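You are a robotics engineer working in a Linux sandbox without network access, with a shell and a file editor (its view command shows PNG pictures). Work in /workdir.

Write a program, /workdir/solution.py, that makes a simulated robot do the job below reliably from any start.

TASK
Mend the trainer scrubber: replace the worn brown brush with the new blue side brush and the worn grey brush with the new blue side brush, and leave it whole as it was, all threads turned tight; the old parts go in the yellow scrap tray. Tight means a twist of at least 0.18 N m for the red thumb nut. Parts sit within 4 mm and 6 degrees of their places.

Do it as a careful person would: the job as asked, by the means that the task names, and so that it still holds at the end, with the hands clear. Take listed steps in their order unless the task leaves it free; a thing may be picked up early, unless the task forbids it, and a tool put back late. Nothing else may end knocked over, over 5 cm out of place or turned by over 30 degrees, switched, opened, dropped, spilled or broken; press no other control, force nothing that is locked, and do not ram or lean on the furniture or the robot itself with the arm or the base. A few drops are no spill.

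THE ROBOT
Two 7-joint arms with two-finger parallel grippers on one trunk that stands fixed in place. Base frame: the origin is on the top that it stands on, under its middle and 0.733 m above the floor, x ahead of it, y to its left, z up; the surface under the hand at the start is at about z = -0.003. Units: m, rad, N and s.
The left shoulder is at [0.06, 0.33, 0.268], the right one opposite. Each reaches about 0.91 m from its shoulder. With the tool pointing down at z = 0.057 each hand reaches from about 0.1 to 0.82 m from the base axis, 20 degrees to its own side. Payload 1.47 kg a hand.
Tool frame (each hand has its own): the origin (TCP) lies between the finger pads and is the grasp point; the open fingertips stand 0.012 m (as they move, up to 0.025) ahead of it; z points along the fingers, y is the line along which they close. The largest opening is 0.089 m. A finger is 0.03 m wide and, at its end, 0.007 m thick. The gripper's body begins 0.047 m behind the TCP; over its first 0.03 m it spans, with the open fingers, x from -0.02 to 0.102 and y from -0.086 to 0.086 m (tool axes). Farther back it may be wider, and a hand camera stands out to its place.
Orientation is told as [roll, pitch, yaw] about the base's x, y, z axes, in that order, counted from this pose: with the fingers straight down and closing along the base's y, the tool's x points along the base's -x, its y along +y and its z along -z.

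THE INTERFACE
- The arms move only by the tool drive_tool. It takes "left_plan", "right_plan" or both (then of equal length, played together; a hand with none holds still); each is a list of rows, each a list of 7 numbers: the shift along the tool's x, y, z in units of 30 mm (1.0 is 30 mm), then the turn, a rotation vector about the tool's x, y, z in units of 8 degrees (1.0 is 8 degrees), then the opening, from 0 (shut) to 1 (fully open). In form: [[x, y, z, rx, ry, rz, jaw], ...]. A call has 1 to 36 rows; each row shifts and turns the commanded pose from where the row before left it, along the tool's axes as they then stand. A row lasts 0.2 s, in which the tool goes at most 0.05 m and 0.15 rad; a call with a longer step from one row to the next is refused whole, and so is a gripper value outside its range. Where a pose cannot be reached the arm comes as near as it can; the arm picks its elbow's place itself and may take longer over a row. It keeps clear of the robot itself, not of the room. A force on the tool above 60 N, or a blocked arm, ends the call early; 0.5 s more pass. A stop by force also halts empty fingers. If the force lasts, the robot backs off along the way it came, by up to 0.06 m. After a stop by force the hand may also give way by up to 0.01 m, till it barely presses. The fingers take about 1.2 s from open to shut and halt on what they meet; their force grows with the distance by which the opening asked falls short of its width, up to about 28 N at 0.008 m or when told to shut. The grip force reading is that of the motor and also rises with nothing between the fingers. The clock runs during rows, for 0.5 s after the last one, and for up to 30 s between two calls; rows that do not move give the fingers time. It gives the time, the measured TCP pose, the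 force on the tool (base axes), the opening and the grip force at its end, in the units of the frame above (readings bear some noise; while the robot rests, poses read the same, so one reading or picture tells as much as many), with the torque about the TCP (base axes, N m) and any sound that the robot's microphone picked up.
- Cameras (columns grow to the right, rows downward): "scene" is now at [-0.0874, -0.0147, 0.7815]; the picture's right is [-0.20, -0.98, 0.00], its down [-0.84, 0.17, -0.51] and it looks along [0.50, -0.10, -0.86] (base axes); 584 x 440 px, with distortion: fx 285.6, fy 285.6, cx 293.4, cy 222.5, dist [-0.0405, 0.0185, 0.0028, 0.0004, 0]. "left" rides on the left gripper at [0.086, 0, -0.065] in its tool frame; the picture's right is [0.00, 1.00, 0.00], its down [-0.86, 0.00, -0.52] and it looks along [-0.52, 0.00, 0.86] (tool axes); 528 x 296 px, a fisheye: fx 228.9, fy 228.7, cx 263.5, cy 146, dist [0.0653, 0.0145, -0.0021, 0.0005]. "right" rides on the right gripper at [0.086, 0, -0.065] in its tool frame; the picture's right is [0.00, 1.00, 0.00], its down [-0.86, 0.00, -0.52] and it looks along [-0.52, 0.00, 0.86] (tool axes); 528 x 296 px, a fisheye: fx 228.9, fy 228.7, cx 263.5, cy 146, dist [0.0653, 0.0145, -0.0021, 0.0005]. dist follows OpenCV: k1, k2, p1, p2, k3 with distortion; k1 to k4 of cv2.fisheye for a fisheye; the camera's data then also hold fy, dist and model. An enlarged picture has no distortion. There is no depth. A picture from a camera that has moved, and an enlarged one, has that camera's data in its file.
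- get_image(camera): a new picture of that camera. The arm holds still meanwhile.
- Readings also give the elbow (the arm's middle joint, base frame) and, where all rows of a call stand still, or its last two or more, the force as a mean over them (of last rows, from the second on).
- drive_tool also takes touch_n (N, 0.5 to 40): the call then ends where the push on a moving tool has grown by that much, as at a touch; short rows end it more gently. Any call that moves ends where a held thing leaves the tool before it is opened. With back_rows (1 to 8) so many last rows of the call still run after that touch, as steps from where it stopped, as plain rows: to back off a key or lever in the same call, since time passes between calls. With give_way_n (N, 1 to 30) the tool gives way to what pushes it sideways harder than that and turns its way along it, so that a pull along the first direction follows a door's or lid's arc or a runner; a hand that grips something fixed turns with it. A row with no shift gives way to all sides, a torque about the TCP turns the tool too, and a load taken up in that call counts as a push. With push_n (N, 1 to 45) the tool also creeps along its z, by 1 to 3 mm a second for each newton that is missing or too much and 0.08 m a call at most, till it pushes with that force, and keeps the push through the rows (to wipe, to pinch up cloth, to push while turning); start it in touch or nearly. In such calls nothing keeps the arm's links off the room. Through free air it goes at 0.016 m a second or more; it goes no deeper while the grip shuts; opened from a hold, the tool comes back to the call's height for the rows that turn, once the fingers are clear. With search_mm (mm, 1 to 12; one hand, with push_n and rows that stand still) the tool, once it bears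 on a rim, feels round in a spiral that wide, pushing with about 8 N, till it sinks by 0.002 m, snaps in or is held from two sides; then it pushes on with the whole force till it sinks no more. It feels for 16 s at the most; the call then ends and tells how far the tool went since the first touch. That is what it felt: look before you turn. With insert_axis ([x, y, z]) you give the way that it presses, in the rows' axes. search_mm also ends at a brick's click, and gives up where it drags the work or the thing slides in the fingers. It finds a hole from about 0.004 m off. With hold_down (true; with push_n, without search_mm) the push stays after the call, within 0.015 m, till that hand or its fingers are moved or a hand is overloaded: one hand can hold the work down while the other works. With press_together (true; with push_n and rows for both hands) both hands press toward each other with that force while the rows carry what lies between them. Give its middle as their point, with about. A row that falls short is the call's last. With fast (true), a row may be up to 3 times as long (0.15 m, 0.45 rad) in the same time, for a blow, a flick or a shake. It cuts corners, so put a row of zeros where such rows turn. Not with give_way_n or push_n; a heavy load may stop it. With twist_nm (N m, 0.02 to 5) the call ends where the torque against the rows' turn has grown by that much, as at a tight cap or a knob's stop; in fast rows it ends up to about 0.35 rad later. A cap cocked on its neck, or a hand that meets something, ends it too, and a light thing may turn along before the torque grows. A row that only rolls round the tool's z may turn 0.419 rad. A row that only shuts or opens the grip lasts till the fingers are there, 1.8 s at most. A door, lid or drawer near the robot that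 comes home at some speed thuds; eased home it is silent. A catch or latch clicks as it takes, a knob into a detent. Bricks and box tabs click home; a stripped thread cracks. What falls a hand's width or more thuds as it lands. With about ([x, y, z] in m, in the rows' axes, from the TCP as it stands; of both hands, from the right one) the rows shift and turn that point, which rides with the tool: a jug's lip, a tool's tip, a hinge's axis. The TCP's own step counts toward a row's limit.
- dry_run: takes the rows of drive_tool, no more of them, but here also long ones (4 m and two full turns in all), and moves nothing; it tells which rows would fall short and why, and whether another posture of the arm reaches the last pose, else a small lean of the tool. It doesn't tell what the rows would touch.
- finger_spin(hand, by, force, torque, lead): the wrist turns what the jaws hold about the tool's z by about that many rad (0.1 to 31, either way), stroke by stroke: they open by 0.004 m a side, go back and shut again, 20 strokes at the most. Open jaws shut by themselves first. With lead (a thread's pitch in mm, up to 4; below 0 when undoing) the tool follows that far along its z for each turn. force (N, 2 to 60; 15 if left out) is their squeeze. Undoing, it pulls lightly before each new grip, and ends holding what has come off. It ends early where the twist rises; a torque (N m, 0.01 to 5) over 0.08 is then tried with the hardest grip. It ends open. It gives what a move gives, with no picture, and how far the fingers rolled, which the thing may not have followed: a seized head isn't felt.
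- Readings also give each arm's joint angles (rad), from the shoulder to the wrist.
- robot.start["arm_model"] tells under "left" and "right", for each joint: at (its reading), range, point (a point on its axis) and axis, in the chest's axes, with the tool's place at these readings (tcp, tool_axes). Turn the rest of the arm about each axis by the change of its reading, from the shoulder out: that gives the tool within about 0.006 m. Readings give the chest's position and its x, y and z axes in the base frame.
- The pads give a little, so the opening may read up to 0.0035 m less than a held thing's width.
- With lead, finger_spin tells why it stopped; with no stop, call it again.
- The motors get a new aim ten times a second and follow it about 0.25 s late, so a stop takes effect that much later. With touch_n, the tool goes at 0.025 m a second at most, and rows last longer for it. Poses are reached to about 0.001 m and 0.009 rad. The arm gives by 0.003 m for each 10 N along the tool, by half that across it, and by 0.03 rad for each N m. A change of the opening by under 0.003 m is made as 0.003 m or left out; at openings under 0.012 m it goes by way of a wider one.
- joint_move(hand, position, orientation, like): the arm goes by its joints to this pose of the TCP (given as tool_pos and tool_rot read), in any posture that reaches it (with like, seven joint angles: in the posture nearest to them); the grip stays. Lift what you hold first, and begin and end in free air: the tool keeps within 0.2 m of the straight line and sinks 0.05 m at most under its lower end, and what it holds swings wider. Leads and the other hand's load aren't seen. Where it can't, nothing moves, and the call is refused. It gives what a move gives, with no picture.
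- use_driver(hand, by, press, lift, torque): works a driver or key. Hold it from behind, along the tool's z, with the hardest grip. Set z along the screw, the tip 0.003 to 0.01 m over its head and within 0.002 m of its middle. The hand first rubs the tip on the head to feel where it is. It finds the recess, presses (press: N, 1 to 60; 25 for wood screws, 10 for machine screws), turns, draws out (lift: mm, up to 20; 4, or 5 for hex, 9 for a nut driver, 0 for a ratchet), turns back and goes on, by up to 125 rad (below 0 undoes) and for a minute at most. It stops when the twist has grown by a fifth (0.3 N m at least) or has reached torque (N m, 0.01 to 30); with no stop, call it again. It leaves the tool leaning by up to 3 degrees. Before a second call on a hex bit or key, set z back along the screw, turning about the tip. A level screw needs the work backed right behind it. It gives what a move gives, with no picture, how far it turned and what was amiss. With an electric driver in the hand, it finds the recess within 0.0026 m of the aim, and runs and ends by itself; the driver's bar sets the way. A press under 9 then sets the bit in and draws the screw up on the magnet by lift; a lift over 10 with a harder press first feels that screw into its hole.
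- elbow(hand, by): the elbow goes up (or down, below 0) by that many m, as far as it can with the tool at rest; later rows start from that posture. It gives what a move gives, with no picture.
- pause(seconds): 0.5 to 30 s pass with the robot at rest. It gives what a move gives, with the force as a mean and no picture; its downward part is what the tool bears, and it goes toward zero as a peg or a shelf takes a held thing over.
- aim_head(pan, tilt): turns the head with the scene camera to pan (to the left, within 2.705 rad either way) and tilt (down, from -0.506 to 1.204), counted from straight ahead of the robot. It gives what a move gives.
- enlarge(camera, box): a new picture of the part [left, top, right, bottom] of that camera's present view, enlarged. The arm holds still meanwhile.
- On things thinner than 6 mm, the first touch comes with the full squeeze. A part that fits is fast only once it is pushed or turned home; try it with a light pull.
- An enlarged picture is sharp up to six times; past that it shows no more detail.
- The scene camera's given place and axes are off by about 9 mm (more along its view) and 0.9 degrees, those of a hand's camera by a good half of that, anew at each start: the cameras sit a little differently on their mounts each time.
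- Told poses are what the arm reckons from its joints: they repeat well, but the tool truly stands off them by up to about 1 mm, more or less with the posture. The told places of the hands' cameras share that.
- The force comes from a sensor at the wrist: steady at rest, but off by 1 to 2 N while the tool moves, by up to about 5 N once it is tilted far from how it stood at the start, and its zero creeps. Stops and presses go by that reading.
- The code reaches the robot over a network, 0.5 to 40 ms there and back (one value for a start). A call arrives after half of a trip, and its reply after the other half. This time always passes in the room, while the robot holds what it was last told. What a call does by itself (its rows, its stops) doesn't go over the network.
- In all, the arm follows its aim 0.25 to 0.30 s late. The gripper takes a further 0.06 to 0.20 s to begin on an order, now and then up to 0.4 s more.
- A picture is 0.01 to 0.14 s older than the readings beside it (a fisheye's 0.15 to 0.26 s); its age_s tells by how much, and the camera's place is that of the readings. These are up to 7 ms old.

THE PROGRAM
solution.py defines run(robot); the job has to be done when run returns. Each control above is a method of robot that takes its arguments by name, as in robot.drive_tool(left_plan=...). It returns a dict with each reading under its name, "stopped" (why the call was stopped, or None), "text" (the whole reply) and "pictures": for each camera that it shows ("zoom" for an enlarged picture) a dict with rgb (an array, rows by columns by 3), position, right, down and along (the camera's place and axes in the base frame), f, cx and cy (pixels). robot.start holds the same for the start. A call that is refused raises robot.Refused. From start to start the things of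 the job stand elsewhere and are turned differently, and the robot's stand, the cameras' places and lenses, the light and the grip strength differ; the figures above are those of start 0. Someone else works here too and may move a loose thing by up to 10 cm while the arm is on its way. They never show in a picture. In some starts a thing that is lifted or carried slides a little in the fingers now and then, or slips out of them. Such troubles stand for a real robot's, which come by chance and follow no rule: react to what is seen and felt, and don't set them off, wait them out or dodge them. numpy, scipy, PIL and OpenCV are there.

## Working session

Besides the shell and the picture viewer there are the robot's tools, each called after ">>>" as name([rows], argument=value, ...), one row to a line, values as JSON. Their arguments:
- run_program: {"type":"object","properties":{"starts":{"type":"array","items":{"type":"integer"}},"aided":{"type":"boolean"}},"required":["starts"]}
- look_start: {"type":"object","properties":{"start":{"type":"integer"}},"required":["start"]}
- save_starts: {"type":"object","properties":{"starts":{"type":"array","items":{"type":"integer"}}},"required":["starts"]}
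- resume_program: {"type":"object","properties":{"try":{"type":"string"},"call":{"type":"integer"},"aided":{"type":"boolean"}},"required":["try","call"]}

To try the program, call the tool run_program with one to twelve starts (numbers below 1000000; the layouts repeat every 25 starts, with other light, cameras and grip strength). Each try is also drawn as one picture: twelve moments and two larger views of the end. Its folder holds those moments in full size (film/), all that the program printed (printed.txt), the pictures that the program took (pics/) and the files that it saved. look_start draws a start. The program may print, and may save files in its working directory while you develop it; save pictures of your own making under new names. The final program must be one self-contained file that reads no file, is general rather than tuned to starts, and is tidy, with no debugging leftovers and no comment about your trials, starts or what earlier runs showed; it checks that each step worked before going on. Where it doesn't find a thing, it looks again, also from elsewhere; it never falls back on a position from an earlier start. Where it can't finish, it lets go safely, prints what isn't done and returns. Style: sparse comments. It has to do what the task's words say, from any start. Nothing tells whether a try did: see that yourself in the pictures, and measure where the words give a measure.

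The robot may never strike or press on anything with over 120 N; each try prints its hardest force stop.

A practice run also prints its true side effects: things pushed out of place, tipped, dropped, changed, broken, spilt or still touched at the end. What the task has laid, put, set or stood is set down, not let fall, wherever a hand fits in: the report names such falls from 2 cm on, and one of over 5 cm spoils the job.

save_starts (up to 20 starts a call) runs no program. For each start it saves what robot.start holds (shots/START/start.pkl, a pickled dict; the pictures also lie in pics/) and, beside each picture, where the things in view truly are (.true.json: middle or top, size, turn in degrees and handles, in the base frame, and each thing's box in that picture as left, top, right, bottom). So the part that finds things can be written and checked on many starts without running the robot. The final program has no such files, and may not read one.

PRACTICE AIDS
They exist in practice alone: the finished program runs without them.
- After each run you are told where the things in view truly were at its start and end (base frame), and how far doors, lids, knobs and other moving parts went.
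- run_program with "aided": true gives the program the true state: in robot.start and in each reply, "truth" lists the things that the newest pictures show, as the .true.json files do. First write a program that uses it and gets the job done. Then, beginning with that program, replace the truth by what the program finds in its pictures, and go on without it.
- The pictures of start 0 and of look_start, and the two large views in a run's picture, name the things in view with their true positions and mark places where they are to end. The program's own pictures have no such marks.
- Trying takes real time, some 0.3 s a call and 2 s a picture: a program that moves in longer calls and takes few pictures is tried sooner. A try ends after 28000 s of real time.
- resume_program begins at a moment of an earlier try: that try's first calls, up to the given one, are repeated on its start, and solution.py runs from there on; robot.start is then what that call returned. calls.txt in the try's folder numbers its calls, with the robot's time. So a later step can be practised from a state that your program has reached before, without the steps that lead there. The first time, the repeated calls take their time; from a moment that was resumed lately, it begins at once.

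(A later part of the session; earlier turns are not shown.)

>>> run_program(starts=[19], aided=true)

```text
start 19: the program crashed; ended at 385 s after 220 calls; force stops 0; side effects: none; picture: runs/010_start19/film.png
truly, at the start (base frame, m): trainer scrubber base middle [0.35, 0.147, 0.086], turned -92.0 degrees; silver tie bar middle [0.35, 0.147, 0.14], turned -92.0 degrees; blue side brush middle [0.288, 0.376, 0.062], turned -173.0 degrees; blue side brush middle [0.419, 0.356, 0.062], turned -20.0 degrees; red thumb nut middle [0.352, 0.219, 0.156], turned -92.0 degrees; red thumb nut middle [0.348, 0.075, 0.158], turned -102.0 degrees; worn brown brush middle [0.352, 0.219, 0.08], turned -92.0 degrees; worn grey brush middle [0.348, 0.075, 0.08], turned -92.0 degrees; scrap tray top [0.355, -0.239, 0.004], turned -88.0 degrees; scrubber work board middle [0.36, 0.157, 0.006], turned -92.0 degrees; scrubber leaflet middle [0.625, 0.187, 0.132], turned -89.0 degrees
truly, at the end (base frame, m): trainer scrubber base middle [0.348, 0.147, 0.086], turned -91.0 degrees; silver tie bar middle [0.348, 0.147, 0.14], turned -91.0 degrees; blue side brush middle [0.35, 0.22, 0.08], turned -79.0 degrees; blue side brush middle [0.347, 0.075, 0.08], turned -108.0 degrees; red thumb nut middle [0.31, -0.02, 0.02], turned 75.0 degrees; red thumb nut middle [0.39, -0.019, 0.02], turned 105.0 degrees; worn brown brush middle [0.31, -0.238, 0.054], turned -7.0 degrees; worn grey brush middle [0.39, -0.238, 0.054], turned -5.0 degrees; scrubber work board middle [0.36, 0.157, 0.006], turned -92.0 degrees; yellow scrap tray middle [0.355, -0.239, 0.02], turned -88.0 degrees; scrubber leaflet middle [0.625, 0.187, 0.132], turned -89.0 degrees
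Traceback (most recent call last):
  File "solution.py", line 671, in run
    P.travel(a,Y(studs[i]+UP*(STUD_Z+0.027+0.008),5.0),0.0005); a.shift(-UP*0.02,0.002,touch_n=3); show(a,'nut on')
    ~~~~~~~~^^^^^^^^^^^^^^^^^^^^^^^^^^^^^^^^^^^^^^^^^^^^^^^^^^
  File "solution.py", line 578, in travel
    raise Trouble(f"the {arm.name} arm was stopped on its way: {stopped}")
<run_path>.Trouble: the left arm was stopped on its way: stopped in row 10 (left hand): the held thing left the tool; the commanded pose is now the measured one
```

```bash
cd /workdir; d=$(ls -d runs/* | tail -1); grep -v "^stroke" $d/log.txt | cut -c1-330 | sed 's/stopped in row/row/; s/(left hand): the force on the tool changed by as much as was asked.*//'
```

```text
hover l t 9.9 rt 5 p [0.3521, 0.2197, 0.2045] r [0.004, 0.003, 0.3] F [-0.3 -0.1  0.3] T [0.01, -0.04, 0.0] w 0.0499 g 0.0 j -0.33 -2.309  
[-0.0119, 0.4158, 0.5441]
down l t 88.4 rt 122 p [0.3103, -0.0202, 0.0404] r [0.004, 0.004, 1.571] F [0.2 0.6 0. ] T [-0.05, 0.04, 0.0] w 0.0307 g 21.8 j 0.407 -0.499 row 8 
   truth trainer scrubber base [0.349, 0.147, 0.086] -92.0 0
   truth red thumb nut [0.309, -0.019, 0.02] 75.0 0
   truth red thumb nut [0.348, 0.075, 0.158] -102.0 0
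hover l t 94.1 rt 127 p [0.3479, 0.0751, 0.2051] r [0.0, -0.005, 0.297] F [-0.4  0.   0.2] T [0.01, -0.05, -0.01] w 0.0504 g 0.0 j 0.175 -2.159  
[0.032, 0.336, 0.564]
down l t 162.9 rt 225 p [0.3906, -0.0207, 0.0398] r [0.002, 0.0, 1.571] F [0.1 0.3 0.4] T [0.0, 0.04, -0.01] w 0.0307 g 22.4 j 0.656 -0.445 row 8 
   truth trainer scrubber base [0.349, 0.147, 0.086] -92.0 0
   truth red thumb nut [0.309, -0.019, 0.02] 75.0 0
   truth red thumb nut [0.39, -0.019, 0.02] 105.0 0
bar l t 175.6 rt 236 p [0.3497, 0.1469, 0.1538] r [0.0, -0.003, 1.531] F [-0.1   0.38  0.1 ] T [-0.09, -0.03, -0.01] w 0.0259 g 21.6 j 0.401 -1.183  
lift l t 178.3 rt 241 p [0.3505, 0.1473, 0.1936] r [0.0, -0.003, 1.531] F [-0.3 -0.2 -1.2] T [0.04, -0.04, -0.02] w 0.0259 g 21.9 j 0.374 -1.192  
weight [-0.26 -0.41 -1.46]
   truth trainer scrubber base [0.349, 0.147, 0.086] -92.0 0
   truth silver tie bar [0.35, 0.148, 0.18] -92.0 0
down l t 189.7 rt 253 p [0.3599, -0.0753, 0.0374] r [0.0, -0.002, 3.102] F [ 0.5 -0.3  0.1] T [-0.1, 0.01, -0.01] w 0.0259 g 22.1 j 0.492 1.134 row 9 
   truth silver tie bar [0.359, -0.074, 0.019] -2.0 0
worn l t 205.1 rt 265 p [0.3519, 0.2191, 0.1154] r [0.007, -0.005, 1.571] F [0.13 0.32 0.22] T [-0.08, 0.01, -0.01] w 0.0499 g 21.6 j 0.031 -1.218  
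lift l t 211.6 rt 273 p [0.3525, 0.219, 0.2592] r [0.007, -0.005, 1.571] F [ 0.2  0.1 -1. ] T [0.0, 0.02, -0.01] w 0.0499 g 21.4 j 0.021 -1.218  
weight [ 0.22 -0.05 -0.98]
   truth trainer scrubber base [0.349, 0.147, 0.086] -92.0 0
   truth worn brown brush [0.352, 0.219, 0.224] -92.0 0
   truth worn grey brush [0.348, 0.075, 0.08] -92.0 0
down l t 227.5 rt 286 p [0.3102, -0.2392, 0.0901] r [-0.005, 0.004, 3.1] F [-0.2  0.3  0.1] T [-0.05, 0.0, -0.02] w 0.0497 g 21.2 j 0.307 1.253 row 10 
   truth worn brown brush [0.31, -0.238, 0.054] -7.0 0
   truth worn grey brush [0.348, 0.075, 0.08] -92.0 0
worn l t 241.4 rt 295 p [0.3477, 0.0757, 0.1152] r [0.0, -0.002, 1.574] F [1.02 0.44 1.15] T [-0.01, 0.05, -0.02] w 0.0499 g 22.0 j 0.283 -0.876  
lift l t 247.9 rt 303 p [0.3477, 0.075, 0.2595] r [0.002, -0.002, 1.573] F [-0.1  0.2 -1. ] T [-0.02, 0.0, -0.02] w 0.0499 g 21.4 j 0.248 -0.916  
weight [-0.31  0.12 -0.98]
   truth trainer scrubber base [0.349, 0.147, 0.086] -92.0 0
   truth worn brown brush [0.31, -0.238, 0.054] -7.0 0
   truth worn grey brush [0.347, 0.075, 0.224] -92.0 0
down l t 262.4 rt 315 p [0.3908, -0.2401, 0.0894] r [-0.002, -0.003, 3.104] F [0.  0.  0.6] T [-0.08, -0.01, -0.02] w 0.0499 g 21.7 j 0.377 1.164 row 10 
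   truth worn brown brush [0.31, -0.238, 0.054] -7.0 0
   truth worn grey brush [0.39, -0.238, 0.054] -5.0 0
   truth trainer scrubber base [0.349, 0.147, 0.086] -92.0 0
new l t 279.5 rt 326 p [0.2881, 0.376, 0.0965] r [0.002, 0.002, 3.105] F [-0.13  0.32  0.63] T [-0.06, -0.02, -0.02] w 0.0552 g 21.0 j 0.075 -0.286  
weight [ 0.4  -0.23 -1.97]
   truth blue side brush [0.287, 0.375, 0.078] -171.0 0
   truth blue side brush [0.419, 0.356, 0.062] -20.0 0
over l t 290.3 rt 335 p [0.3521, 0.2186, 0.2548] r [0.004, 0.002, -1.57] F [-0.2  0.1 -0.7] T [-0.01, -0.02, -0.03] w 0.0547 g 21.0 j 0.307 1.766  
   truth blue side brush [0.352, 0.219, 0.207] -79.0 1
   truth blue side brush [0.419, 0.356, 0.062] -20.0 0
ins l t 297.8 rt 343 p [0.3524, 0.2189, 0.1286] r [0.0, 0.002, -1.571] F [ 0.  -0.4  1. ] T [0.04, 0.12, -0.03] w 0.0547 g 21.2 j 0.387 1.773 row 35 
search l t 305.3 rt 355 p [0.3504, 0.2195, 0.1287] r [-0.005, 0.004, -1.571] F [ 0.14 -0.19  4.82] T [-0.05, -0.03, -0.02] w 0.0547 g 21.3 j 0.387 1.772 row 3 (left hand): it sank and bears again, or is held from two sides; the comm ['the left tool went since the first touch: [-0.002, 0.0004, -0.0001]']
ins l t 306.3 rt 356 p [0.3508, 0.2195, 0.1287] r [-0.005, 0.004, -1.569] F [-1.   0.   1.2] T [0.03, -0.05, -0.01] w 0.0547 g 21.1 j 0.387 1.773 row 2 
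search l t 311.9 rt 365 p [0.3505, 0.2184, 0.1285] r [-0.005, 0.005, -1.569] F [-1.56  0.32  5.18] T [0.05, 0.08, -0.01] w 0.0547 g 20.7 j 0.391 1.777 row 3 (left hand): it sank and bears again, or is held from two sides; the comm ['the left tool went since the first touch: [-0.0005, -0.0007, 0.0]']
ins l t 312.9 rt 367 p [0.3508, 0.2184, 0.1285] r [-0.005, 0.004, -1.569] F [-0.4  0.2  0.7] T [0.04, 0.01, -0.02] w 0.0547 g 21.5 j 0.391 1.775 row 2 
search l t 317.0 rt 373 p [0.3509, 0.2196, 0.1285] r [-0.003, 0.002, -1.574] F [-1.62  0.93  4.74] T [-0.02, 0.01, -0.02] w 0.0547 g 21.1 j 0.387 1.765 row 3 (left hand): it sank and bears again, or is held from two sides; the comm ['the left tool went since the first touch: [0.0, 0.001, 0.0]']
ins l t 317.9 rt 375 p [0.351, 0.2195, 0.1285] r [-0.003, 0.002, -1.574] F [-0.4 -0.1  1. ] T [0.03, 0.02, -0.01] w 0.0547 g 20.6 j 0.387 1.766 row 2 
   truth trainer scrubber base [0.348, 0.147, 0.086] -91.0 0
   truth blue side brush [0.35, 0.22, 0.08] -79.0 0
   truth blue side brush [0.419, 0.356, 0.062] -20.0 0
new l t 330.6 rt 384 p [0.4191, 0.3562, 0.0979] r [-0.002, 0.004, 3.101] F [0.13 0.24 0.34] T [-0.02, 0.04, -0.02] w 0.0547 g 21.3 j -0.178 -0.077  
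weight [-0.27 -0.3  -1.45]
   truth blue side brush [0.35, 0.22, 0.08] -79.0 0
   truth blue side brush [0.418, 0.356, 0.092] -20.0 0
over l t 339.6 rt 392 p [0.3476, 0.0751, 0.256] r [0.001, 0.002, 1.566] F [ 0.1 -0.1 -1.3] T [0.02, 0.03, -0.02] w 0.0547 g 21.9 j 0.124 -0.888  
   truth blue side brush [0.35, 0.22, 0.08] -79.0 0
   truth blue side brush [0.347, 0.075, 0.22] -108.0 0
ins l t 348.3 rt 400 p [0.3478, 0.0752, 0.116] r [0.001, 0.002, 1.566] F [-0.8  0.5  0.4] T [-0.03, -0.03, -0.02] w 0.0547 g 21.5 j 0.145 -0.871 row 2 
   truth trainer scrubber base [0.348, 0.147, 0.086] -91.0 0
   truth blue side brush [0.35, 0.22, 0.08] -79.0 0
   truth blue side brush [0.347, 0.075, 0.08] -108.0 0
   truth silver tie bar [0.349, 0.147, 0.176] -92.0 1
bar ins l t 364.7 rt 413 p [0.35, 0.1473, 0.1866] r [0.002, -0.002, 1.538] F [ 0.2  0.4 -1.4] T [-0.06, 0.03, -0.01] w 0.0259 g 21.9 j -0.054 -1.023 row 5 
search l t 371.5 rt 425 p [0.3493, 0.1473, 0.1587] r [0.009, 0.033, 1.557] F [-0.72  0.12  2.76] T [-0.01, -0.05, -0.01] w 0.0259 g 21.6 j -0.07 -1.042 row 3 (left hand): it sank and bears again, or is held from two sides; the comm ['the left tool went since the first touch: [-0.0013, 0.0003, -0.0262]']
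bar ins l t 372.5 rt 427 p [0.3493, 0.1473, 0.1587] r [0.009, 0.033, 1.557] F [-0.5 -0.2  0.7] T [0.06, -0.01, -0.02] w 0.0259 g 22.0 j -0.07 -1.042 row 2 
   truth trainer scrubber base [0.348, 0.147, 0.086] -91.0 0
   truth silver tie bar [0.348, 0.147, 0.14] -91.0 0
```

```bash
cd /workdir && ls && wc -l src/*.py exp/*.py && cat src/10_geom.py src/20_arm.py
```

```text
exp
mont.py
pics
runs
shots
solution.py
src
start0
t_cal.py
t_ik.py
t_st.py
tab.py
util.py
  121 src/10_geom.py
  176 src/20_arm.py
  107 src/30_view.py
   44 src/35_stereo.py
   49 src/40_colour.py
  184 src/50_world.py
   24 exp/dbg.py
   23 exp/e1.py
   35 exp/e2.py
   41 exp/e3.py
   41 exp/e4.py
   67 exp/e5.py
   46 exp/lib0.py
   62 exp/lib1.py
 1020 total
"""Mends the trainer scrubber: nuts and tie bar off, brushes changed, bar and nuts back on."""
import itertools

import cv2
import numpy as np
from scipy import ndimage
from scipy.optimize import least_squares, minimize
from scipy.spatial import cKDTree
from scipy.spatial.transform import Rotation

UP = np.array([0.0, 0.0, 1.0])
DOWN = np.diag([-1.0, 1.0, -1.0])
SPAN = 0.0888

# Sizes of the parts. Heights on the scrubber count from its underside.
NUT_R, NUT_H = 0.016, 0.017
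PITCH, THREAD = 0.00125, 0.0075
BAR = np.array([0.184, 0.026, 0.015])
BRUSH_R, WORN_R, BRUSH_H = 0.028, 0.025, 0.101
PLATE = np.array([0.22, 0.13, 0.018])
ROD_X, SHOULDER_Z, STUD_Z = 0.072, 0.121, 0.149
SEAT_Z = SHOULDER_Z + BAR[2]
TRAY = np.array([0.14, 0.2, 0.04])
BOARD = np.array([0.52, 0.23, 0.012])


class Trouble(Exception):
    """A step did not work."""


# ---------------------------------------------------------------- geometry

def unit(v):
    v = np.asarray(v, float)
    return v / np.maximum(np.linalg.norm(v, axis=-1, keepdims=True), 1e-12)


def norm(v):
    return np.linalg.norm(v, axis=-1)


def wrap(a):
    return (a + np.pi) % (2 * np.pi) - np.pi


def rot(vector):
    return Rotation.from_rotvec(vector).as_matrix()


def rotvec(matrix):
    return Rotation.from_matrix(matrix).as_rotvec()


def rot_z(angle):
    return rot(np.multiply.outer(angle, UP))


def swing(a, b):
    """The shortest rotation that takes direction a to direction b."""
    c = np.cross(a, b)
    if norm(c) < 1e-9:
        c = np.cross(a, [1.0, 0.1, 0.0]) * 1e-9
    return rot(unit(c) * np.arctan2(norm(c), np.dot(a, b)))


def angle_between(a, b):
    return np.arccos(np.clip(np.sum(unit(a) * unit(b), -1), -1, 1))


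def pose(p=(0, 0, 0), R=np.eye(3)):
    p, R = np.asarray(p, float), np.asarray(R, float)
    T = np.zeros(np.broadcast_shapes(p.shape[:-1], R.shape[:-2]) + (4, 4))
    T[..., :3, :3], T[..., :3, 3], T[..., 3, 3] = R, p, 1
    return T


def inv(T):
    return np.linalg.inv(T)


def shifted(T, d):
    return pose(T[..., :3, 3] + d, T[..., :3, :3])


def apply(T, points):
    points = np.asarray(points, float)
    if points.ndim == 1:
        return T[..., :3, :3] @ points + T[..., :3, 3]
    return points @ np.swapaxes(T[..., :3, :3], -1, -2) + T[..., None, :3, 3]


def line(A, B, step, turn=0.13):
    """Poses after A up to B."""
    d, r = B[:3, 3] - A[:3, 3], rotvec(A[:3, :3].T @ B[:3, :3])
    n = int(max(1, np.ceil(norm(d) / step), np.ceil(norm(r) / turn)))
    s = np.arange(1, n + 1)[:, None] / n
    return pose(A[:3, 3] + s * d, A[:3, :3] @ rot(s * r))


def ring(radius, z, n=32):
    a = np.arange(n) * 2 * np.pi / n
    return np.c_[radius * np.cos(a), radius * np.sin(a), np.full(n, z)]


def rounded_rect(size, corner, z, n=32):
    r = ring(corner, z, n) @ rot_z(np.pi / n)
    r[:, :2] += np.sign(r[:, :2]) * (np.asarray(size[:2]) / 2 - corner)
    return r


def box_distance(points, T, size):
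    d = np.abs((points - T[:3, 3]) @ T[:3, :3]) - np.asarray(size) / 2
    return norm(np.maximum(d, 0)) + np.minimum(d.max(-1), 0)


def cylinder_distance(points, T, radius, height):
    q = (points - T[:3, 3]) @ T[:3, :3]
    d = np.stack([norm(q[..., :2]) - radius, np.abs(q[..., 2]) - height / 2], -1)
    return norm(np.maximum(d, 0)) + np.minimum(d.max(-1), 0)


# ---------------------------------------------------------------- arms

def tip_ahead(width):
    """How far the fingertips stand ahead of the TCP; the fingers swing on parallel links."""
    return 0.055 * np.sqrt(1 - ((width / 2 - 0.009) / 0.055) ** 2) - 0.030


def hand_balls(width):
    """Balls (x, y, z, radius) that cover the fingers, and balls that cover the rest of the hand."""
    h, t = width / 2, tip_ahead(width)
    fingers, body = [], [(0.086, 0, -0.070, 0.026), (0.06, 0, -0.105, 0.016), (0, 0, -0.072, 0.026),
                         (0, 0, -0.15, 0.046), (0, 0, -0.195, 0.048), (0, 0, -0.247, 0.06)]
    for s in (-1, 1):
        for x in (-0.0105, 0.0105):
            fingers += [(x, s * (h + 0.0035), t - 0.005, 0.005), (x * 0.7, s * (h + 0.007), t - 0.025, 0.008)]
        body += [(0, s * (h + 0.014), t - 0.048, 0.014), (0, s * (h + 0.026), t - 0.062, 0.017),
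                 (0, s * (h / 2 + 0.031), t - 0.085, 0.02), (0, s * 0.028, -0.075, 0.026),
                 (0, s * 0.016, -0.11, 0.039)]
    return np.array(fingers), np.array(body)


class Kinematics:
    def __init__(self, model, chest):
        self.at, self.range = np.array(model["at"]), np.array(model["range"])
        self.point = apply(chest, model["point"])
        self.axis = unit(np.array(model["axis"]) @ chest[:3, :3].T)
        self.cross = [np.cross(np.eye(3), a) for a in self.axis]
        self.tool = chest @ pose(model["tcp"], rot(rotvec(np.array(model["tool_axes"]).T)))
        self.shoulder = self.point[0]

    def forward(self, q):
        """Tool poses, joint points and joint axes for rows of joint angles."""
        d = (q - self.at)[:, :, None, None]
        R, t = np.tile(np.eye(3), (len(q), 1, 1)), np.zeros((len(q), 3))
        points, axes = [], []
        for i, K in enumerate(self.cross):
            points.append(R @ self.point[i] + t)
            axes.append(R @ self.axis[i])
            R = R @ (np.eye(3) + np.sin(d[:, i]) * K + (1 - np.cos(d[:, i])) * (K @ K))
            t = points[-1] - R @ self.point[i]
        return pose(t, R) @ self.tool, np.stack(points, 1), np.stack(axes, 1)

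    def inverse(self, T):
        """Elbow-up joint angles, joint points, and by how much the arm could still stretch."""
        wrist = T[:, :3, 3] - 0.247 * T[:, :3, 2] - self.shoulder
        q = np.tile([0, -0.3, 0, 1.7, 0, 1.5, 0.0], (len(T), 1))
        q[:, 0] = np.arctan2(wrist[:, 1], wrist[:, 0]) * self.axis[0, 2]
        free, live = [0, 1, 3, 4, 5], np.flatnonzero(norm(wrist) < 0.73)
        solved = np.zeros(len(T), bool)
        for _ in range(30):
            if not len(live):
                break
            F, points, axes = self.forward(q[live])
            z, goal = F[:, :3, 2], T[live, :3, 2]
            error = np.c_[T[live, :3, 3] - 0.2 * goal - (F[:, :3, 3] - 0.2 * z), 0.2 * (goal - z)]
            lever = (F[:, :3, 3] - 0.2 * z)[:, None] - points
            J = np.concatenate([np.cross(axes, lever), 0.2 * np.cross(axes, z[:, None])], 2)[:, free]
            dq = np.linalg.solve(J @ J.transpose(0, 2, 1) + 1e-4 * np.eye(5), J @ error[..., None])[..., 0]
            q[np.ix_(live, free)] += dq / np.maximum(1, np.abs(dq).max(1, keepdims=True) / 0.4)
            done = norm(error) < 5e-4
            solved[live[done]] = True
            live = live[~done]
        F, points, axes = self.forward(q)
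        x, goal = F[:, :3, 0], T[:, :3, 0]
        q[:, 6] = np.arctan2(np.sum(np.cross(x, goal) * axes[:, 6], 1), np.sum(x * goal, 1))
        solved &= np.all(((q > self.range[:, 0] + 0.04) & (q < self.range[:, 1] - 0.04))[:, :6], 1)
        longest = norm(self.point[3] - self.shoulder) + norm(self.point[4] - self.point[3])
        return q, points, np.where(solved, longest - norm(points[:, 4] - self.shoulder), -1.0)


def link_balls(points):
    """Balls along the upper arm and the forearm, from the joint points."""
    spec = [(1, 2, 0.5, 0.07), (2, 3, 0.5, 0.08), (3, 4, 0.25, 0.065), (3, 4, 0.5, 0.06),
            (3, 4, 0.75, 0.06), (3, 4, 1.0, 0.07)]
    centres = np.stack([points[:, a] * (1 - s) + points[:, b] * s for a, b, s, _ in spec], 1)
    return centres, np.array([r for *_, r in spec])


class Link:
    """The robot's controls, with the newest readings kept."""

    def __init__(self, robot):
        self.robot, self.state = robot, dict(robot.start)

    def __call__(self, control, **arguments):
        try:
            reply = getattr(self.robot, control)(**arguments)
        except self.robot.Refused as refusal:
            raise Trouble(f"{control} was refused: {refusal}")
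        if "clock" in reply:
            self.state = {k: v for k, v in self.state.items() if "mean force" not in k} | reply
        return reply


class Arm:
    def __init__(self, link, name):
        self.link, self.name = link, name
        state = link.state
        chest = pose(state["chest position"], np.array(state["chest axes"]).T)
        self.kin = Kinematics(state["arm_model"][name], chest)
        self.side = np.sign(self.kin.shoulder[1])
        self.aim, self.jaw = self.pose, min(self.width, SPAN)
        self.load, self.rest_heading = None, 0.0

    def read(self, key):
        return self.link.state[f"{self.name}_{key}"]

    @property
    def pose(self):
        return pose(self.read("tool_pos"), Rotation.from_euler("xyz", self.read("tool_rot")).as_matrix() @ DOWN)

    @property
    def width(self):
        return self.read("gripper_width")

    @property
    def joints(self):
        return np.array(self.read("joint angles"))

    @property
    def force(self):
        return np.array(self.link.state.get(f"{self.name}_mean force", self.read("contact_force")))

    @property
    def torque(self):
        return np.array(self.read("ft_torque"))

    def rows(self, poses):
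        steps = inv(np.concatenate([self.aim[None], poses[:-1]])) @ poses
        rows = np.c_[steps[:, :3, 3] / 0.03, np.degrees(rotvec(steps[:, :3, :3])) / 8]
        return [row + [float(self.jaw / SPAN)] for row in rows.round(6).tolist()]

    def follow(self, poses, **options):
        """Drives through the poses; gives the reason if the arm was stopped."""
        poses = np.asarray(poses)
        for i in range(0, len(poses), 36):
            part = poses[i:i + 36]
            stopped = self.link("drive_tool", **{f"{self.name}_plan": self.rows(part)}, **options)["stopped"]
            yielded = stopped or "push_n" in options or "give_way_n" in options
            self.aim = self.pose if yielded else part[-1].copy()
            if stopped:
                return stopped
            if norm(self.pose[:3, 3] - self.aim[:3, 3]) > 0.015:
                self.aim = self.pose
                raise Trouble(f"the {self.name} arm fell short of its goal")
        return None

    def move(self, T, step=0.03, rest=0, **options):
        return self.follow(np.concatenate([line(self.aim, T, step), np.tile(T, (rest, 1, 1))]), **options)

    def shift(self, d, step=0.03, **options):
        return self.move(shifted(self.aim, d), step, **options)

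    def roll(self, angle, advance=0.0, turn=0.4, **options):
        s = np.linspace(0, 1, int(np.ceil(abs(angle) / turn)) + 1)[1:]
        if len(s):
            return self.follow(self.aim @ pose(np.outer(s, UP) * advance, rot_z(s * angle)), **options)

    def home_in(self, T, within=0.0005, tries=3):
        """Takes out what the arm is off by, in free air."""
        for _ in range(tries):
            off = inv(self.pose) @ T
            if norm(off[:3, 3]) < within and norm(rotvec(off[:3, :3])) < 14 * within:
                break
            self.aim = self.pose
            self.move(T)

    def rest(self, rows=3):
        self.follow([self.aim] * rows)
        return self.force

    def set_jaw(self, width):
        self.jaw = float(np.clip(width, 0, SPAN))
        return self.follow([self.aim])
```

```bash
cd /workdir && cat src/30_view.py src/35_stereo.py src/40_colour.py src/50_world.py
```

```text
# ---------------------------------------------------------------- pictures

class View:
    """A picture with its camera; mount is the camera's correction in its own axes."""

    def __init__(self, picture, mount=np.eye(4), gain=np.ones(3)):
        self.rgb, self.gain = np.ascontiguousarray(picture["rgb"], np.uint8), gain
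        axes = np.column_stack([picture[k] for k in ("right", "down", "along")])
        self.told = pose(picture["position"], rot(rotvec(axes)))
        self.T = self.told @ mount
        self.f = np.array([picture["f"], picture.get("fy", picture["f"])])
        self.c = np.array([picture["cx"], picture["cy"]])
        self.model, self.k = picture.get("model"), picture.get("dist")
        self.size = np.array(self.rgb.shape[1::-1])

    @property
    def eye(self):
        return self.T[:3, 3]

    def distort(self, p):
        if self.model is None:
            return p
        k, r2 = self.k, np.sum(p * p, -1, keepdims=True)
        if self.model == "fisheye":
            return p * (1 + r2 * (k[0] + r2 * (k[1] + r2 * (k[2] + r2 * k[3]))))
        tangent = np.array([k[3], k[2]])
        return p * (1 + r2 * (k[0] + r2 * (k[1] + r2 * k[4])) + 2 * (p @ tangent)[..., None]) + r2 * tangent

    def project(self, points):
        q = (np.asarray(points) - self.eye) @ self.T[:3, :3]
        if self.model == "fisheye":
            p = unit(q[..., :2]) * np.arctan2(norm(q[..., :2]), q[..., 2])[..., None]
        else:
            p = q[..., :2] / np.maximum(q[..., 2:], 1e-3)
        return self.distort(p) * self.f + self.c

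    def ray(self, pixels):
        seen = (np.asarray(pixels, float) - self.c) / self.f
        p = seen.copy()
        for _ in range(12):
            p += 0.8 * (seen - self.distort(p))
        if self.model == "fisheye":
            a = norm(p)[..., None]
            q = np.concatenate([unit(p) * np.sin(a), np.cos(a)], -1)
        else:
            q = unit(np.concatenate([p, np.ones_like(p[..., :1])], -1))
        return q @ self.T[:3, :3].T

    def on_level(self, pixels, z):
        d = self.ray(pixels)
        return self.eye + d * ((z - self.eye[2]) / np.minimum(d[..., 2:], -1e-3))

    def shows(self, pixels, margin=2):
        return np.all((pixels >= margin) & (pixels <= self.size - 1 - margin), -1)

    def scale(self, point):
        """Pixels for each metre at that point."""
        d = unit(point - self.eye)
        across = unit(np.cross(d, self.T[:3, 2] + 1e-6))
        return norm(self.project(point + 1e-3 * across) - self.project(point)) * 1e3


class Camera:
    def __init__(self, link, name, arm=None):
        self.link, self.name, self.arm = link, name, arm
        self.mount, self.calibrated = np.eye(4), False
        self.picture = link.state["pictures"][name]
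        self.balance(self.picture)
        if arm:
            self.on_tool = inv(arm.pose) @ View(self.picture).told

    def balance(self, picture):
        """Takes the commonest hue, that of the grey table and walls, for neutral."""
        rgb = cv2.blur(np.asarray(picture["rgb"], np.float32), (5, 5))[::3, ::3].reshape(-1, 3)
        rgb = np.log(rgb[(rgb.min(1) > 35) & (rgb.max(1) < 240)])
        chroma = rgb - rgb.mean(1, keepdims=True)
        cast = np.median(chroma, 0)
        for _ in range(8):
            cast = np.average(chroma, 0, np.exp(-(norm(chroma - cast) / 0.07) ** 2) + 1e-9)
        self.gain = np.exp(-cast)

    def expect(self, T=None):
        """The camera's geometry as it stands, or with the tool at T."""
        view = View(self.picture, self.mount, self.gain)
        if self.arm:
            view.T = (self.arm.pose if T is None else T) @ self.on_tool @ self.mount
        return view

    def wide(self):
        self.picture = self.link("get_image", camera=self.name)["pictures"][self.name]
        return View(self.picture, self.mount, self.gain)

    def zoom(self, point, radius):
        view = self.expect()
        half = np.minimum(max(radius * view.scale(point), 24), view.size / 2)
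        centre = np.clip(view.project(point), half, view.size - half)
        box = np.r_[centre - half, centre + half].round().astype(int).tolist()
        return View(self.link("enlarge", camera=self.name, box=box)["pictures"]["zoom"], self.mount, self.gain)


def sample(image, pixels):
    flat = np.asarray(pixels, np.float32).reshape(-1, 2)
    grid = np.resize(flat, (-(-len(flat) // 1024), 1024, 2))
    values = cv2.remap(image, grid, None, cv2.INTER_LINEAR, borderMode=cv2.BORDER_CONSTANT)
    return values.reshape((-1,) + image.shape[2:])[:len(flat)].reshape(np.shape(pixels)[:-1] + image.shape[2:])


def stereo_points(views, finger_pixels):
    """Points in the room, by a depth sweep over pictures from one hand at three places."""
    first = views[0]
    pixels = np.stack(np.meshgrid(*map(np.arange, first.size)), -1)
    rays = first.ray(pixels).astype(np.float32)
    usable = (rays @ first.T[:3, 2] > np.cos(1.02)).astype(np.uint8)
    for x, y, r in finger_pixels:
        cv2.circle(usable, (int(x), int(y)), int(r) + 8, 0, -1)
    usable = cv2.erode(usable, np.ones((9, 9)), borderValue=0)

    def mean(image):
        return cv2.blur(image, (9, 9))

    greys = [np.log(cv2.GaussianBlur(v.rgb.mean(2).astype(np.float32), (0, 0), 0.7) + 20) - 4.5 for v in views]
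    level = mean(greys[0])
    spread = np.sqrt(np.maximum(mean(greys[0] ** 2) - level ** 2, 1e-6))
    depths = 1 / np.linspace(0.7, 4.2, 72)
    scores = []
    for depth in depths:
        score = np.ones(usable.shape, np.float32)
        for view, grey in zip(views[1:], greys[1:]):
            at = cv2.resize(view.project(first.eye + cv2.resize(rays, None, fx=0.25, fy=0.25) * depth),
                            tuple(first.size)).astype(np.float32)
            moved = cv2.remap(grey, at, None, cv2.INTER_LINEAR)
            m = mean(moved)
            match = (mean(moved * greys[0]) - m * level) / (spread * np.sqrt(np.maximum(mean(moved ** 2) - m * m, 1e-4)))
            score = np.minimum(score, match * cv2.remap(usable, at, None, cv2.INTER_NEAREST))
        scores.append(score)
    scores = np.array(scores)
    best, top = scores.argmax(0), scores.max(0)
    rival = np.where(np.abs(np.arange(len(depths))[:, None, None] - best) > 4, scores, -1).max(0)
    sure = (usable > 0) & (top > 0.88) & (top - rival > 0.12) & (spread > 0.035)
    return (first.eye + rays * depths[best][..., None])[sure]


def solid(points):
    """Thins the points out and drops the strays."""
    cells, count = np.unique(np.round(points / 0.012).astype(int), axis=0, return_counts=True)
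    points = cells[count >= 2] * 0.012
    if not len(points):
        return points
    return points[cKDTree(points).query_ball_point(points, 0.04, return_length=True) >= 14]


def tint(view, colour):
    """How strongly each pixel has that colour; 1 is just enough."""
    r, g, b = cv2.split(cv2.GaussianBlur(view.rgb, (0, 0), 0.8).astype(np.float32) * view.gain.astype(np.float32))
    total = r + g + b + 25
    if colour == "red":
        return np.minimum(r - 2 * g + b, 2 * (r - b)) / total / 0.12
    if colour == "blue":
        return np.minimum(b - r, 2 * (b - g)) / total / 0.14
    if colour == "green":
        return np.minimum(g - r, 3 * (g - b)) / total / 0.05
    return np.minimum(np.minimum(r, g) - b, 6 * g - 4 * r) / total / 0.16


def blobs(view, colour, least=12):
    """The convex outlines of the patches of that colour, the largest first."""
    score = tint(view, colour)
    mask = (score > 1).astype(np.uint8)
    if colour == "red" and view.model is None:
        kernel = np.ones((5, 5), np.uint8)
        # The bar mirrors the nut, more faintly.
        strongest = cv2.dilate(cv2.blur(score, (9, 9)), np.ones((81, 81), np.uint8))
        inside = mask & (score > np.minimum(0.7 * strongest, 3))
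        seeds = 2 * cv2.erode(inside, kernel) + cv2.erode((score < 0.7).astype(np.uint8), kernel)
        mask = (cv2.watershed(view.rgb, seeds.astype(np.int32)) == 2).astype(np.uint8)
    if colour == "blue":
        mask = cv2.morphologyEx(mask, cv2.MORPH_CLOSE, np.ones((3, 3) if view.model else (7, 7), np.uint8))
    contours = cv2.findContours(mask, cv2.RETR_EXTERNAL, cv2.CHAIN_APPROX_NONE)[0]
    contours = sorted((c for c in contours if cv2.contourArea(c) >= least), key=cv2.contourArea, reverse=True)
    return [cv2.convexHull(c)[:, 0].astype(float) for c in contours]


COMPASS = ring(1, 0, 36)[:, :2]


def extent(pixels):
    return (pixels @ COMPASS.T).max(0)


def middle(hull):
    return (hull.min(0) + hull.max(0)) / 2


def outline_gaps(view, hull, points):
    """By how many pixels the seen outline stands out beyond that of the model, all round."""
    whole = view.shows(hull[(hull @ COMPASS.T).argmax(0)])
    gaps = extent(hull) + 0.5 - extent(view.project(points))
    return np.where(whole, gaps, np.maximum(gaps, 0))


# ---------------------------------------------------------------- the work place

class Thing:
    """A part; T is the pose of its middle, but for the base, whose pose is that of its underside."""

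    def __init__(self, kind, name, T, rod=None):
        self.kind, self.name, self.T, self.rod = kind, name, T, rod

    @property
    def at(self):
        return self.T[:3, 3]

    @property
    def radius(self):
        return {"nut": NUT_R, "new": BRUSH_R, "worn": WORN_R, "bar": BAR[1] / 2}[self.kind]

    @property
    def height(self):
        return {"nut": NUT_H, "new": BRUSH_H, "worn": BRUSH_H, "bar": BAR[2]}[self.kind]

    def distance(self, points):
        if self.kind == "base":
            rods = [cylinder_distance(points, self.T @ pose([x, 0, STUD_Z / 2]), 0.006, STUD_Z)
                    for x in (-ROD_X, ROD_X)]
            return np.min(rods + [box_distance(points, self.T, PLATE * [1, 1, 2]),
                                  box_distance(points, self.T, [0.07, 0.12, 0.09])], 0)
        if self.kind == "tray":
            return np.maximum(box_distance(points, self.T, TRAY),
                              -box_distance(points, self.T @ pose(UP * 0.484), [0.134, 0.194, 1.0]))
        if self.kind in ("bar", "board"):
            return box_distance(points, self.T, BAR if self.kind == "bar" else BOARD)
        return cylinder_distance(points, self.T, self.radius, self.height)

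    def balls(self):
        if self.kind == "bar":
            return np.array([(x, 0, 0, 0.014) for x in np.linspace(-0.08, 0.08, 9)])
        if self.kind == "nut":
            return np.array([(0, 0, 0, NUT_R)])
        return np.array([(0, 0, z, self.radius + 0.002) for z in (-0.028, 0, 0.025)])


class Planner:
    """Knows what stands where, and finds poses and ways that keep clear of it."""

    def __init__(self, link):
        self.link = link
        self.arms = [Arm(link, "left"), Arm(link, "right")]
        self.things, self.table, self.clutter = [], 0.0, None

    def other(self, arm):
        return self.arms[arm is self.arms[0]]

    def parking(self, arm):
        turn = rot_z(arm.rest_heading)
        return pose(arm.kin.shoulder + turn @ [0.37, 0, 0.2], turn @ rot_z(np.pi) @ DOWN)

    def distance(self, points, ignore=()):
        held = [a.load[0] for a in self.arms if a.load]
        d = points[..., 2] - self.table
        for thing in self.things:
            if thing not in ignore and thing not in held and thing.T is not None:
                d = np.minimum(d, thing.distance(points))
        if self.clutter is not None:
            d = np.minimum(d, self.clutter.query(points, distance_upper_bound=0.2)[0] - 0.015)
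        for arm in self.arms:
            d = np.minimum(d, cylinder_distance(points, pose(arm.kin.shoulder * [1, 1, 0]), 0.075, 0.3))
        mast = np.multiply.outer(np.interp(points[..., 2], [0.25, 0.7], [0, -0.16]), [1, 0])
        return np.minimum(d, norm(points[..., :2] - mast) - 0.05)

    def distance_to_arms(self, arm, points, other_parked):
        other = self.other(arm)
        T = self.parking(other) if other_parked else other.pose
        joints = other.kin.inverse(T[None])[1] if other_parked else other.kin.forward(other.joints[None])[1]
        centres, radii = link_balls(joints)
        hand = np.vstack(hand_balls(0.03 if other_parked else other.width))
        centres = np.vstack([centres[0], apply(T, hand[:, :3]), other.kin.shoulder])
        return (norm(points[..., None, :] - centres) - np.r_[radii, hand[:, 3], 0.11]).min(-1) - 0.02

    def judge(self, arm, poses, width, load=None, ignore=(), other_parked=True):
        """Joint angles, stretch to spare and clearance for each pose; below zero where out of reach."""
        q, joints, spare = arm.kin.inverse(poses)
        room, ok = np.full(len(poses), -1.0), spare > 0.004
        if ok.any():
            fingers, body = hand_balls(width)
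            balls = [fingers - [0, 0, 0, 0.008], body]
            if load:
                carried = load[0].balls()
                balls.append(np.c_[apply(load[1], carried[:, :3]), carried[:, 3]])
            balls = np.vstack(balls)
            hand, (links, radii) = apply(poses[ok], balls[:, :3]), link_balls(joints[ok])
            points = np.concatenate([hand, links], 1)
            d = np.minimum(self.distance(points, ignore), self.distance_to_arms(arm, points, other_parked))
            own = cylinder_distance(hand, pose(arm.kin.shoulder), 0.09, 0.24) - balls[:, 3]
            room[ok] = np.minimum((d - np.r_[balls[:, 3], radii]).min(1), own.min(1))
        return q, spare, room

    def merit(self, arm, poses, width, load=None, ignore=()):
        """Above zero for poses that can be taken up, and 1 for those with ample room and reach."""
        q, spare, room = self.judge(arm, poses.reshape(-1, 4, 4), width, load, ignore)
        terms = [(room - 0.006) / 0.03, (spare - 0.004) / 0.02, (2.95 - np.abs(q[:, 6])) / 0.4,
                 (np.abs(q[:, 5]) - 0.05) / 0.3]
        terms = np.minimum(terms, 1)
        return np.where(terms.min(0) > 0, 0.5 * (terms.min(0) + terms.mean(0)), -1).reshape(poses.shape[:-2])

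    def sweep(self, arm, A, B, extra_turn, straight, step):
        """Poses from A to B, on a straight line or round the shoulder."""
        def split(T):
            d, z = T[:3, 3] - arm.kin.shoulder, T[:3, 2]
            heading, lean = np.arctan2(d[1], d[0]), swing(-UP, z)
            spin = rotvec(lean.T @ T[:3, :3] @ DOWN)[2]
            return np.r_[heading, norm(d[:2]), d[2], spin, rotvec(lean) @ rot_z(heading)]

        def poses_at(s):
            v = a + s[:, None] * (b - a)
            p = arm.kin.shoulder + np.c_[v[:, 1] * np.cos(v[:, 0]), v[:, 1] * np.sin(v[:, 0]), v[:, 2]]
            if straight:
                p = A[:3, 3] + s[:, None] * (B[:3, 3] - A[:3, 3])
            return pose(p, rot((rot_z(v[:, 0]) @ v[:, 4:, None])[..., 0]) @ rot_z(v[:, 3]) @ DOWN)

        a, b = split(A), split(B)
        turn = wrap(b[3] - a[3])
        b[3] = a[3] + turn - extra_turn * 2 * np.pi * (1 if turn >= 0 else -1)
        fine = poses_at(np.linspace(0, 1, 21))
        steps = inv(fine[:-1]) @ fine[1:]
        n = int(np.ceil(20 * max(norm(steps[:, :3, 3]).max() / step, norm(rotvec(steps[:, :3, :3])).max() / 0.14)))
        return poses_at(np.linspace(0, 1, max(n, 1) + 1)[1:])

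    def raised(self, arm, T, height):
        """The pose lifted to that height, and drawn toward the shoulder as far as reach demands."""
        if height <= T[2, 3]:
            return T
        rise = height - T[2, 3]
        inward = unit((arm.kin.shoulder - T[:3, 3]) * [1, 1, 0])
        options = shifted(T, UP * rise + np.outer([0, 0.25, 0.5, 0.8, 1.2], inward * rise))
        return options[np.argmax(arm.kin.inverse(options)[2] > 0.008)]

    def route(self, arm, goal):
        start, step = arm.aim, 0.025 if arm.load else 0.04

        def judge(poses):
            return self.judge(arm, poses, arm.width, arm.load, other_parked=False)

        ends = judge(np.array([start, goal]))[2]
        ends = np.clip(ends, -0.03, 0.03) - 0.004
        low, best = min(start[2, 3], goal[2, 3]), (-0.02, None)
        for height in low + np.array([0, 0.03, 0.06, 0.1, 0.14, 0.18, 0.23, 0.3, 0.38]):
            A, B = self.raised(arm, start, height), self.raised(arm, goal, height)
            up = line(start, A, step) if A is not start else np.empty((0, 4, 4))
            down = line(B, goal, step) if B is not goal else np.empty((0, 4, 4))
            for extra_turn, straight in itertools.product((0, 1), (True, False)):
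                across = self.sweep(arm, A, B, extra_turn, straight, step)
                poses = np.concatenate([up, across, down])
                q, _, room = judge(poses)
                wrist = np.abs(np.unwrap(np.r_[arm.joints[6], q[:, 6]]))
                if wrist[-1] > np.pi or wrist.max() > max(3.0, wrist[:2].max() + 0.1):
                    continue
                need = np.minimum(ends[0] + 0.4 * norm(across[:, :3, 3] - start[:3, 3]),
                                  ends[1] + 0.4 * norm(across[:, :3, 3] - goal[:3, 3]))
                need = np.r_[[ends[0]] * len(up), np.minimum(need, 0.026), [ends[1]] * len(down)]
                margin = (room - need).min()
                if margin >= 0:
                    return poses
                best = max(best, (margin, poses), key=lambda option: option[0])
        if best[1] is None:
            raise Trouble(f"no clear way for the {arm.name} arm")
        return best[1]

    def travel(self, arm, goal, within=0.0015):
        other = self.other(arm)
        if norm(goal[:3, 3] - self.parking(arm)[:3, 3]) > 0.01:
            self.park(other)
        stopped = arm.follow(self.route(arm, goal))
        if stopped:
            raise Trouble(f"the {arm.name} arm was stopped on its way: {stopped}")
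        sag = arm.kin.inverse(goal[None])[1][0, 3] - arm.read("elbow")
        if norm(sag) > 0.07 and sag[2] > 0.005:
            self.link("elbow", hand=arm.name, by=float(sag[2] + 0.02))
        arm.home_in(goal, within)

    def park(self, arm):
        if norm(arm.pose[:3, 3] - self.parking(arm)[:3, 3]) > 0.02:
            self.travel(arm, self.parking(arm), 0.005)
```

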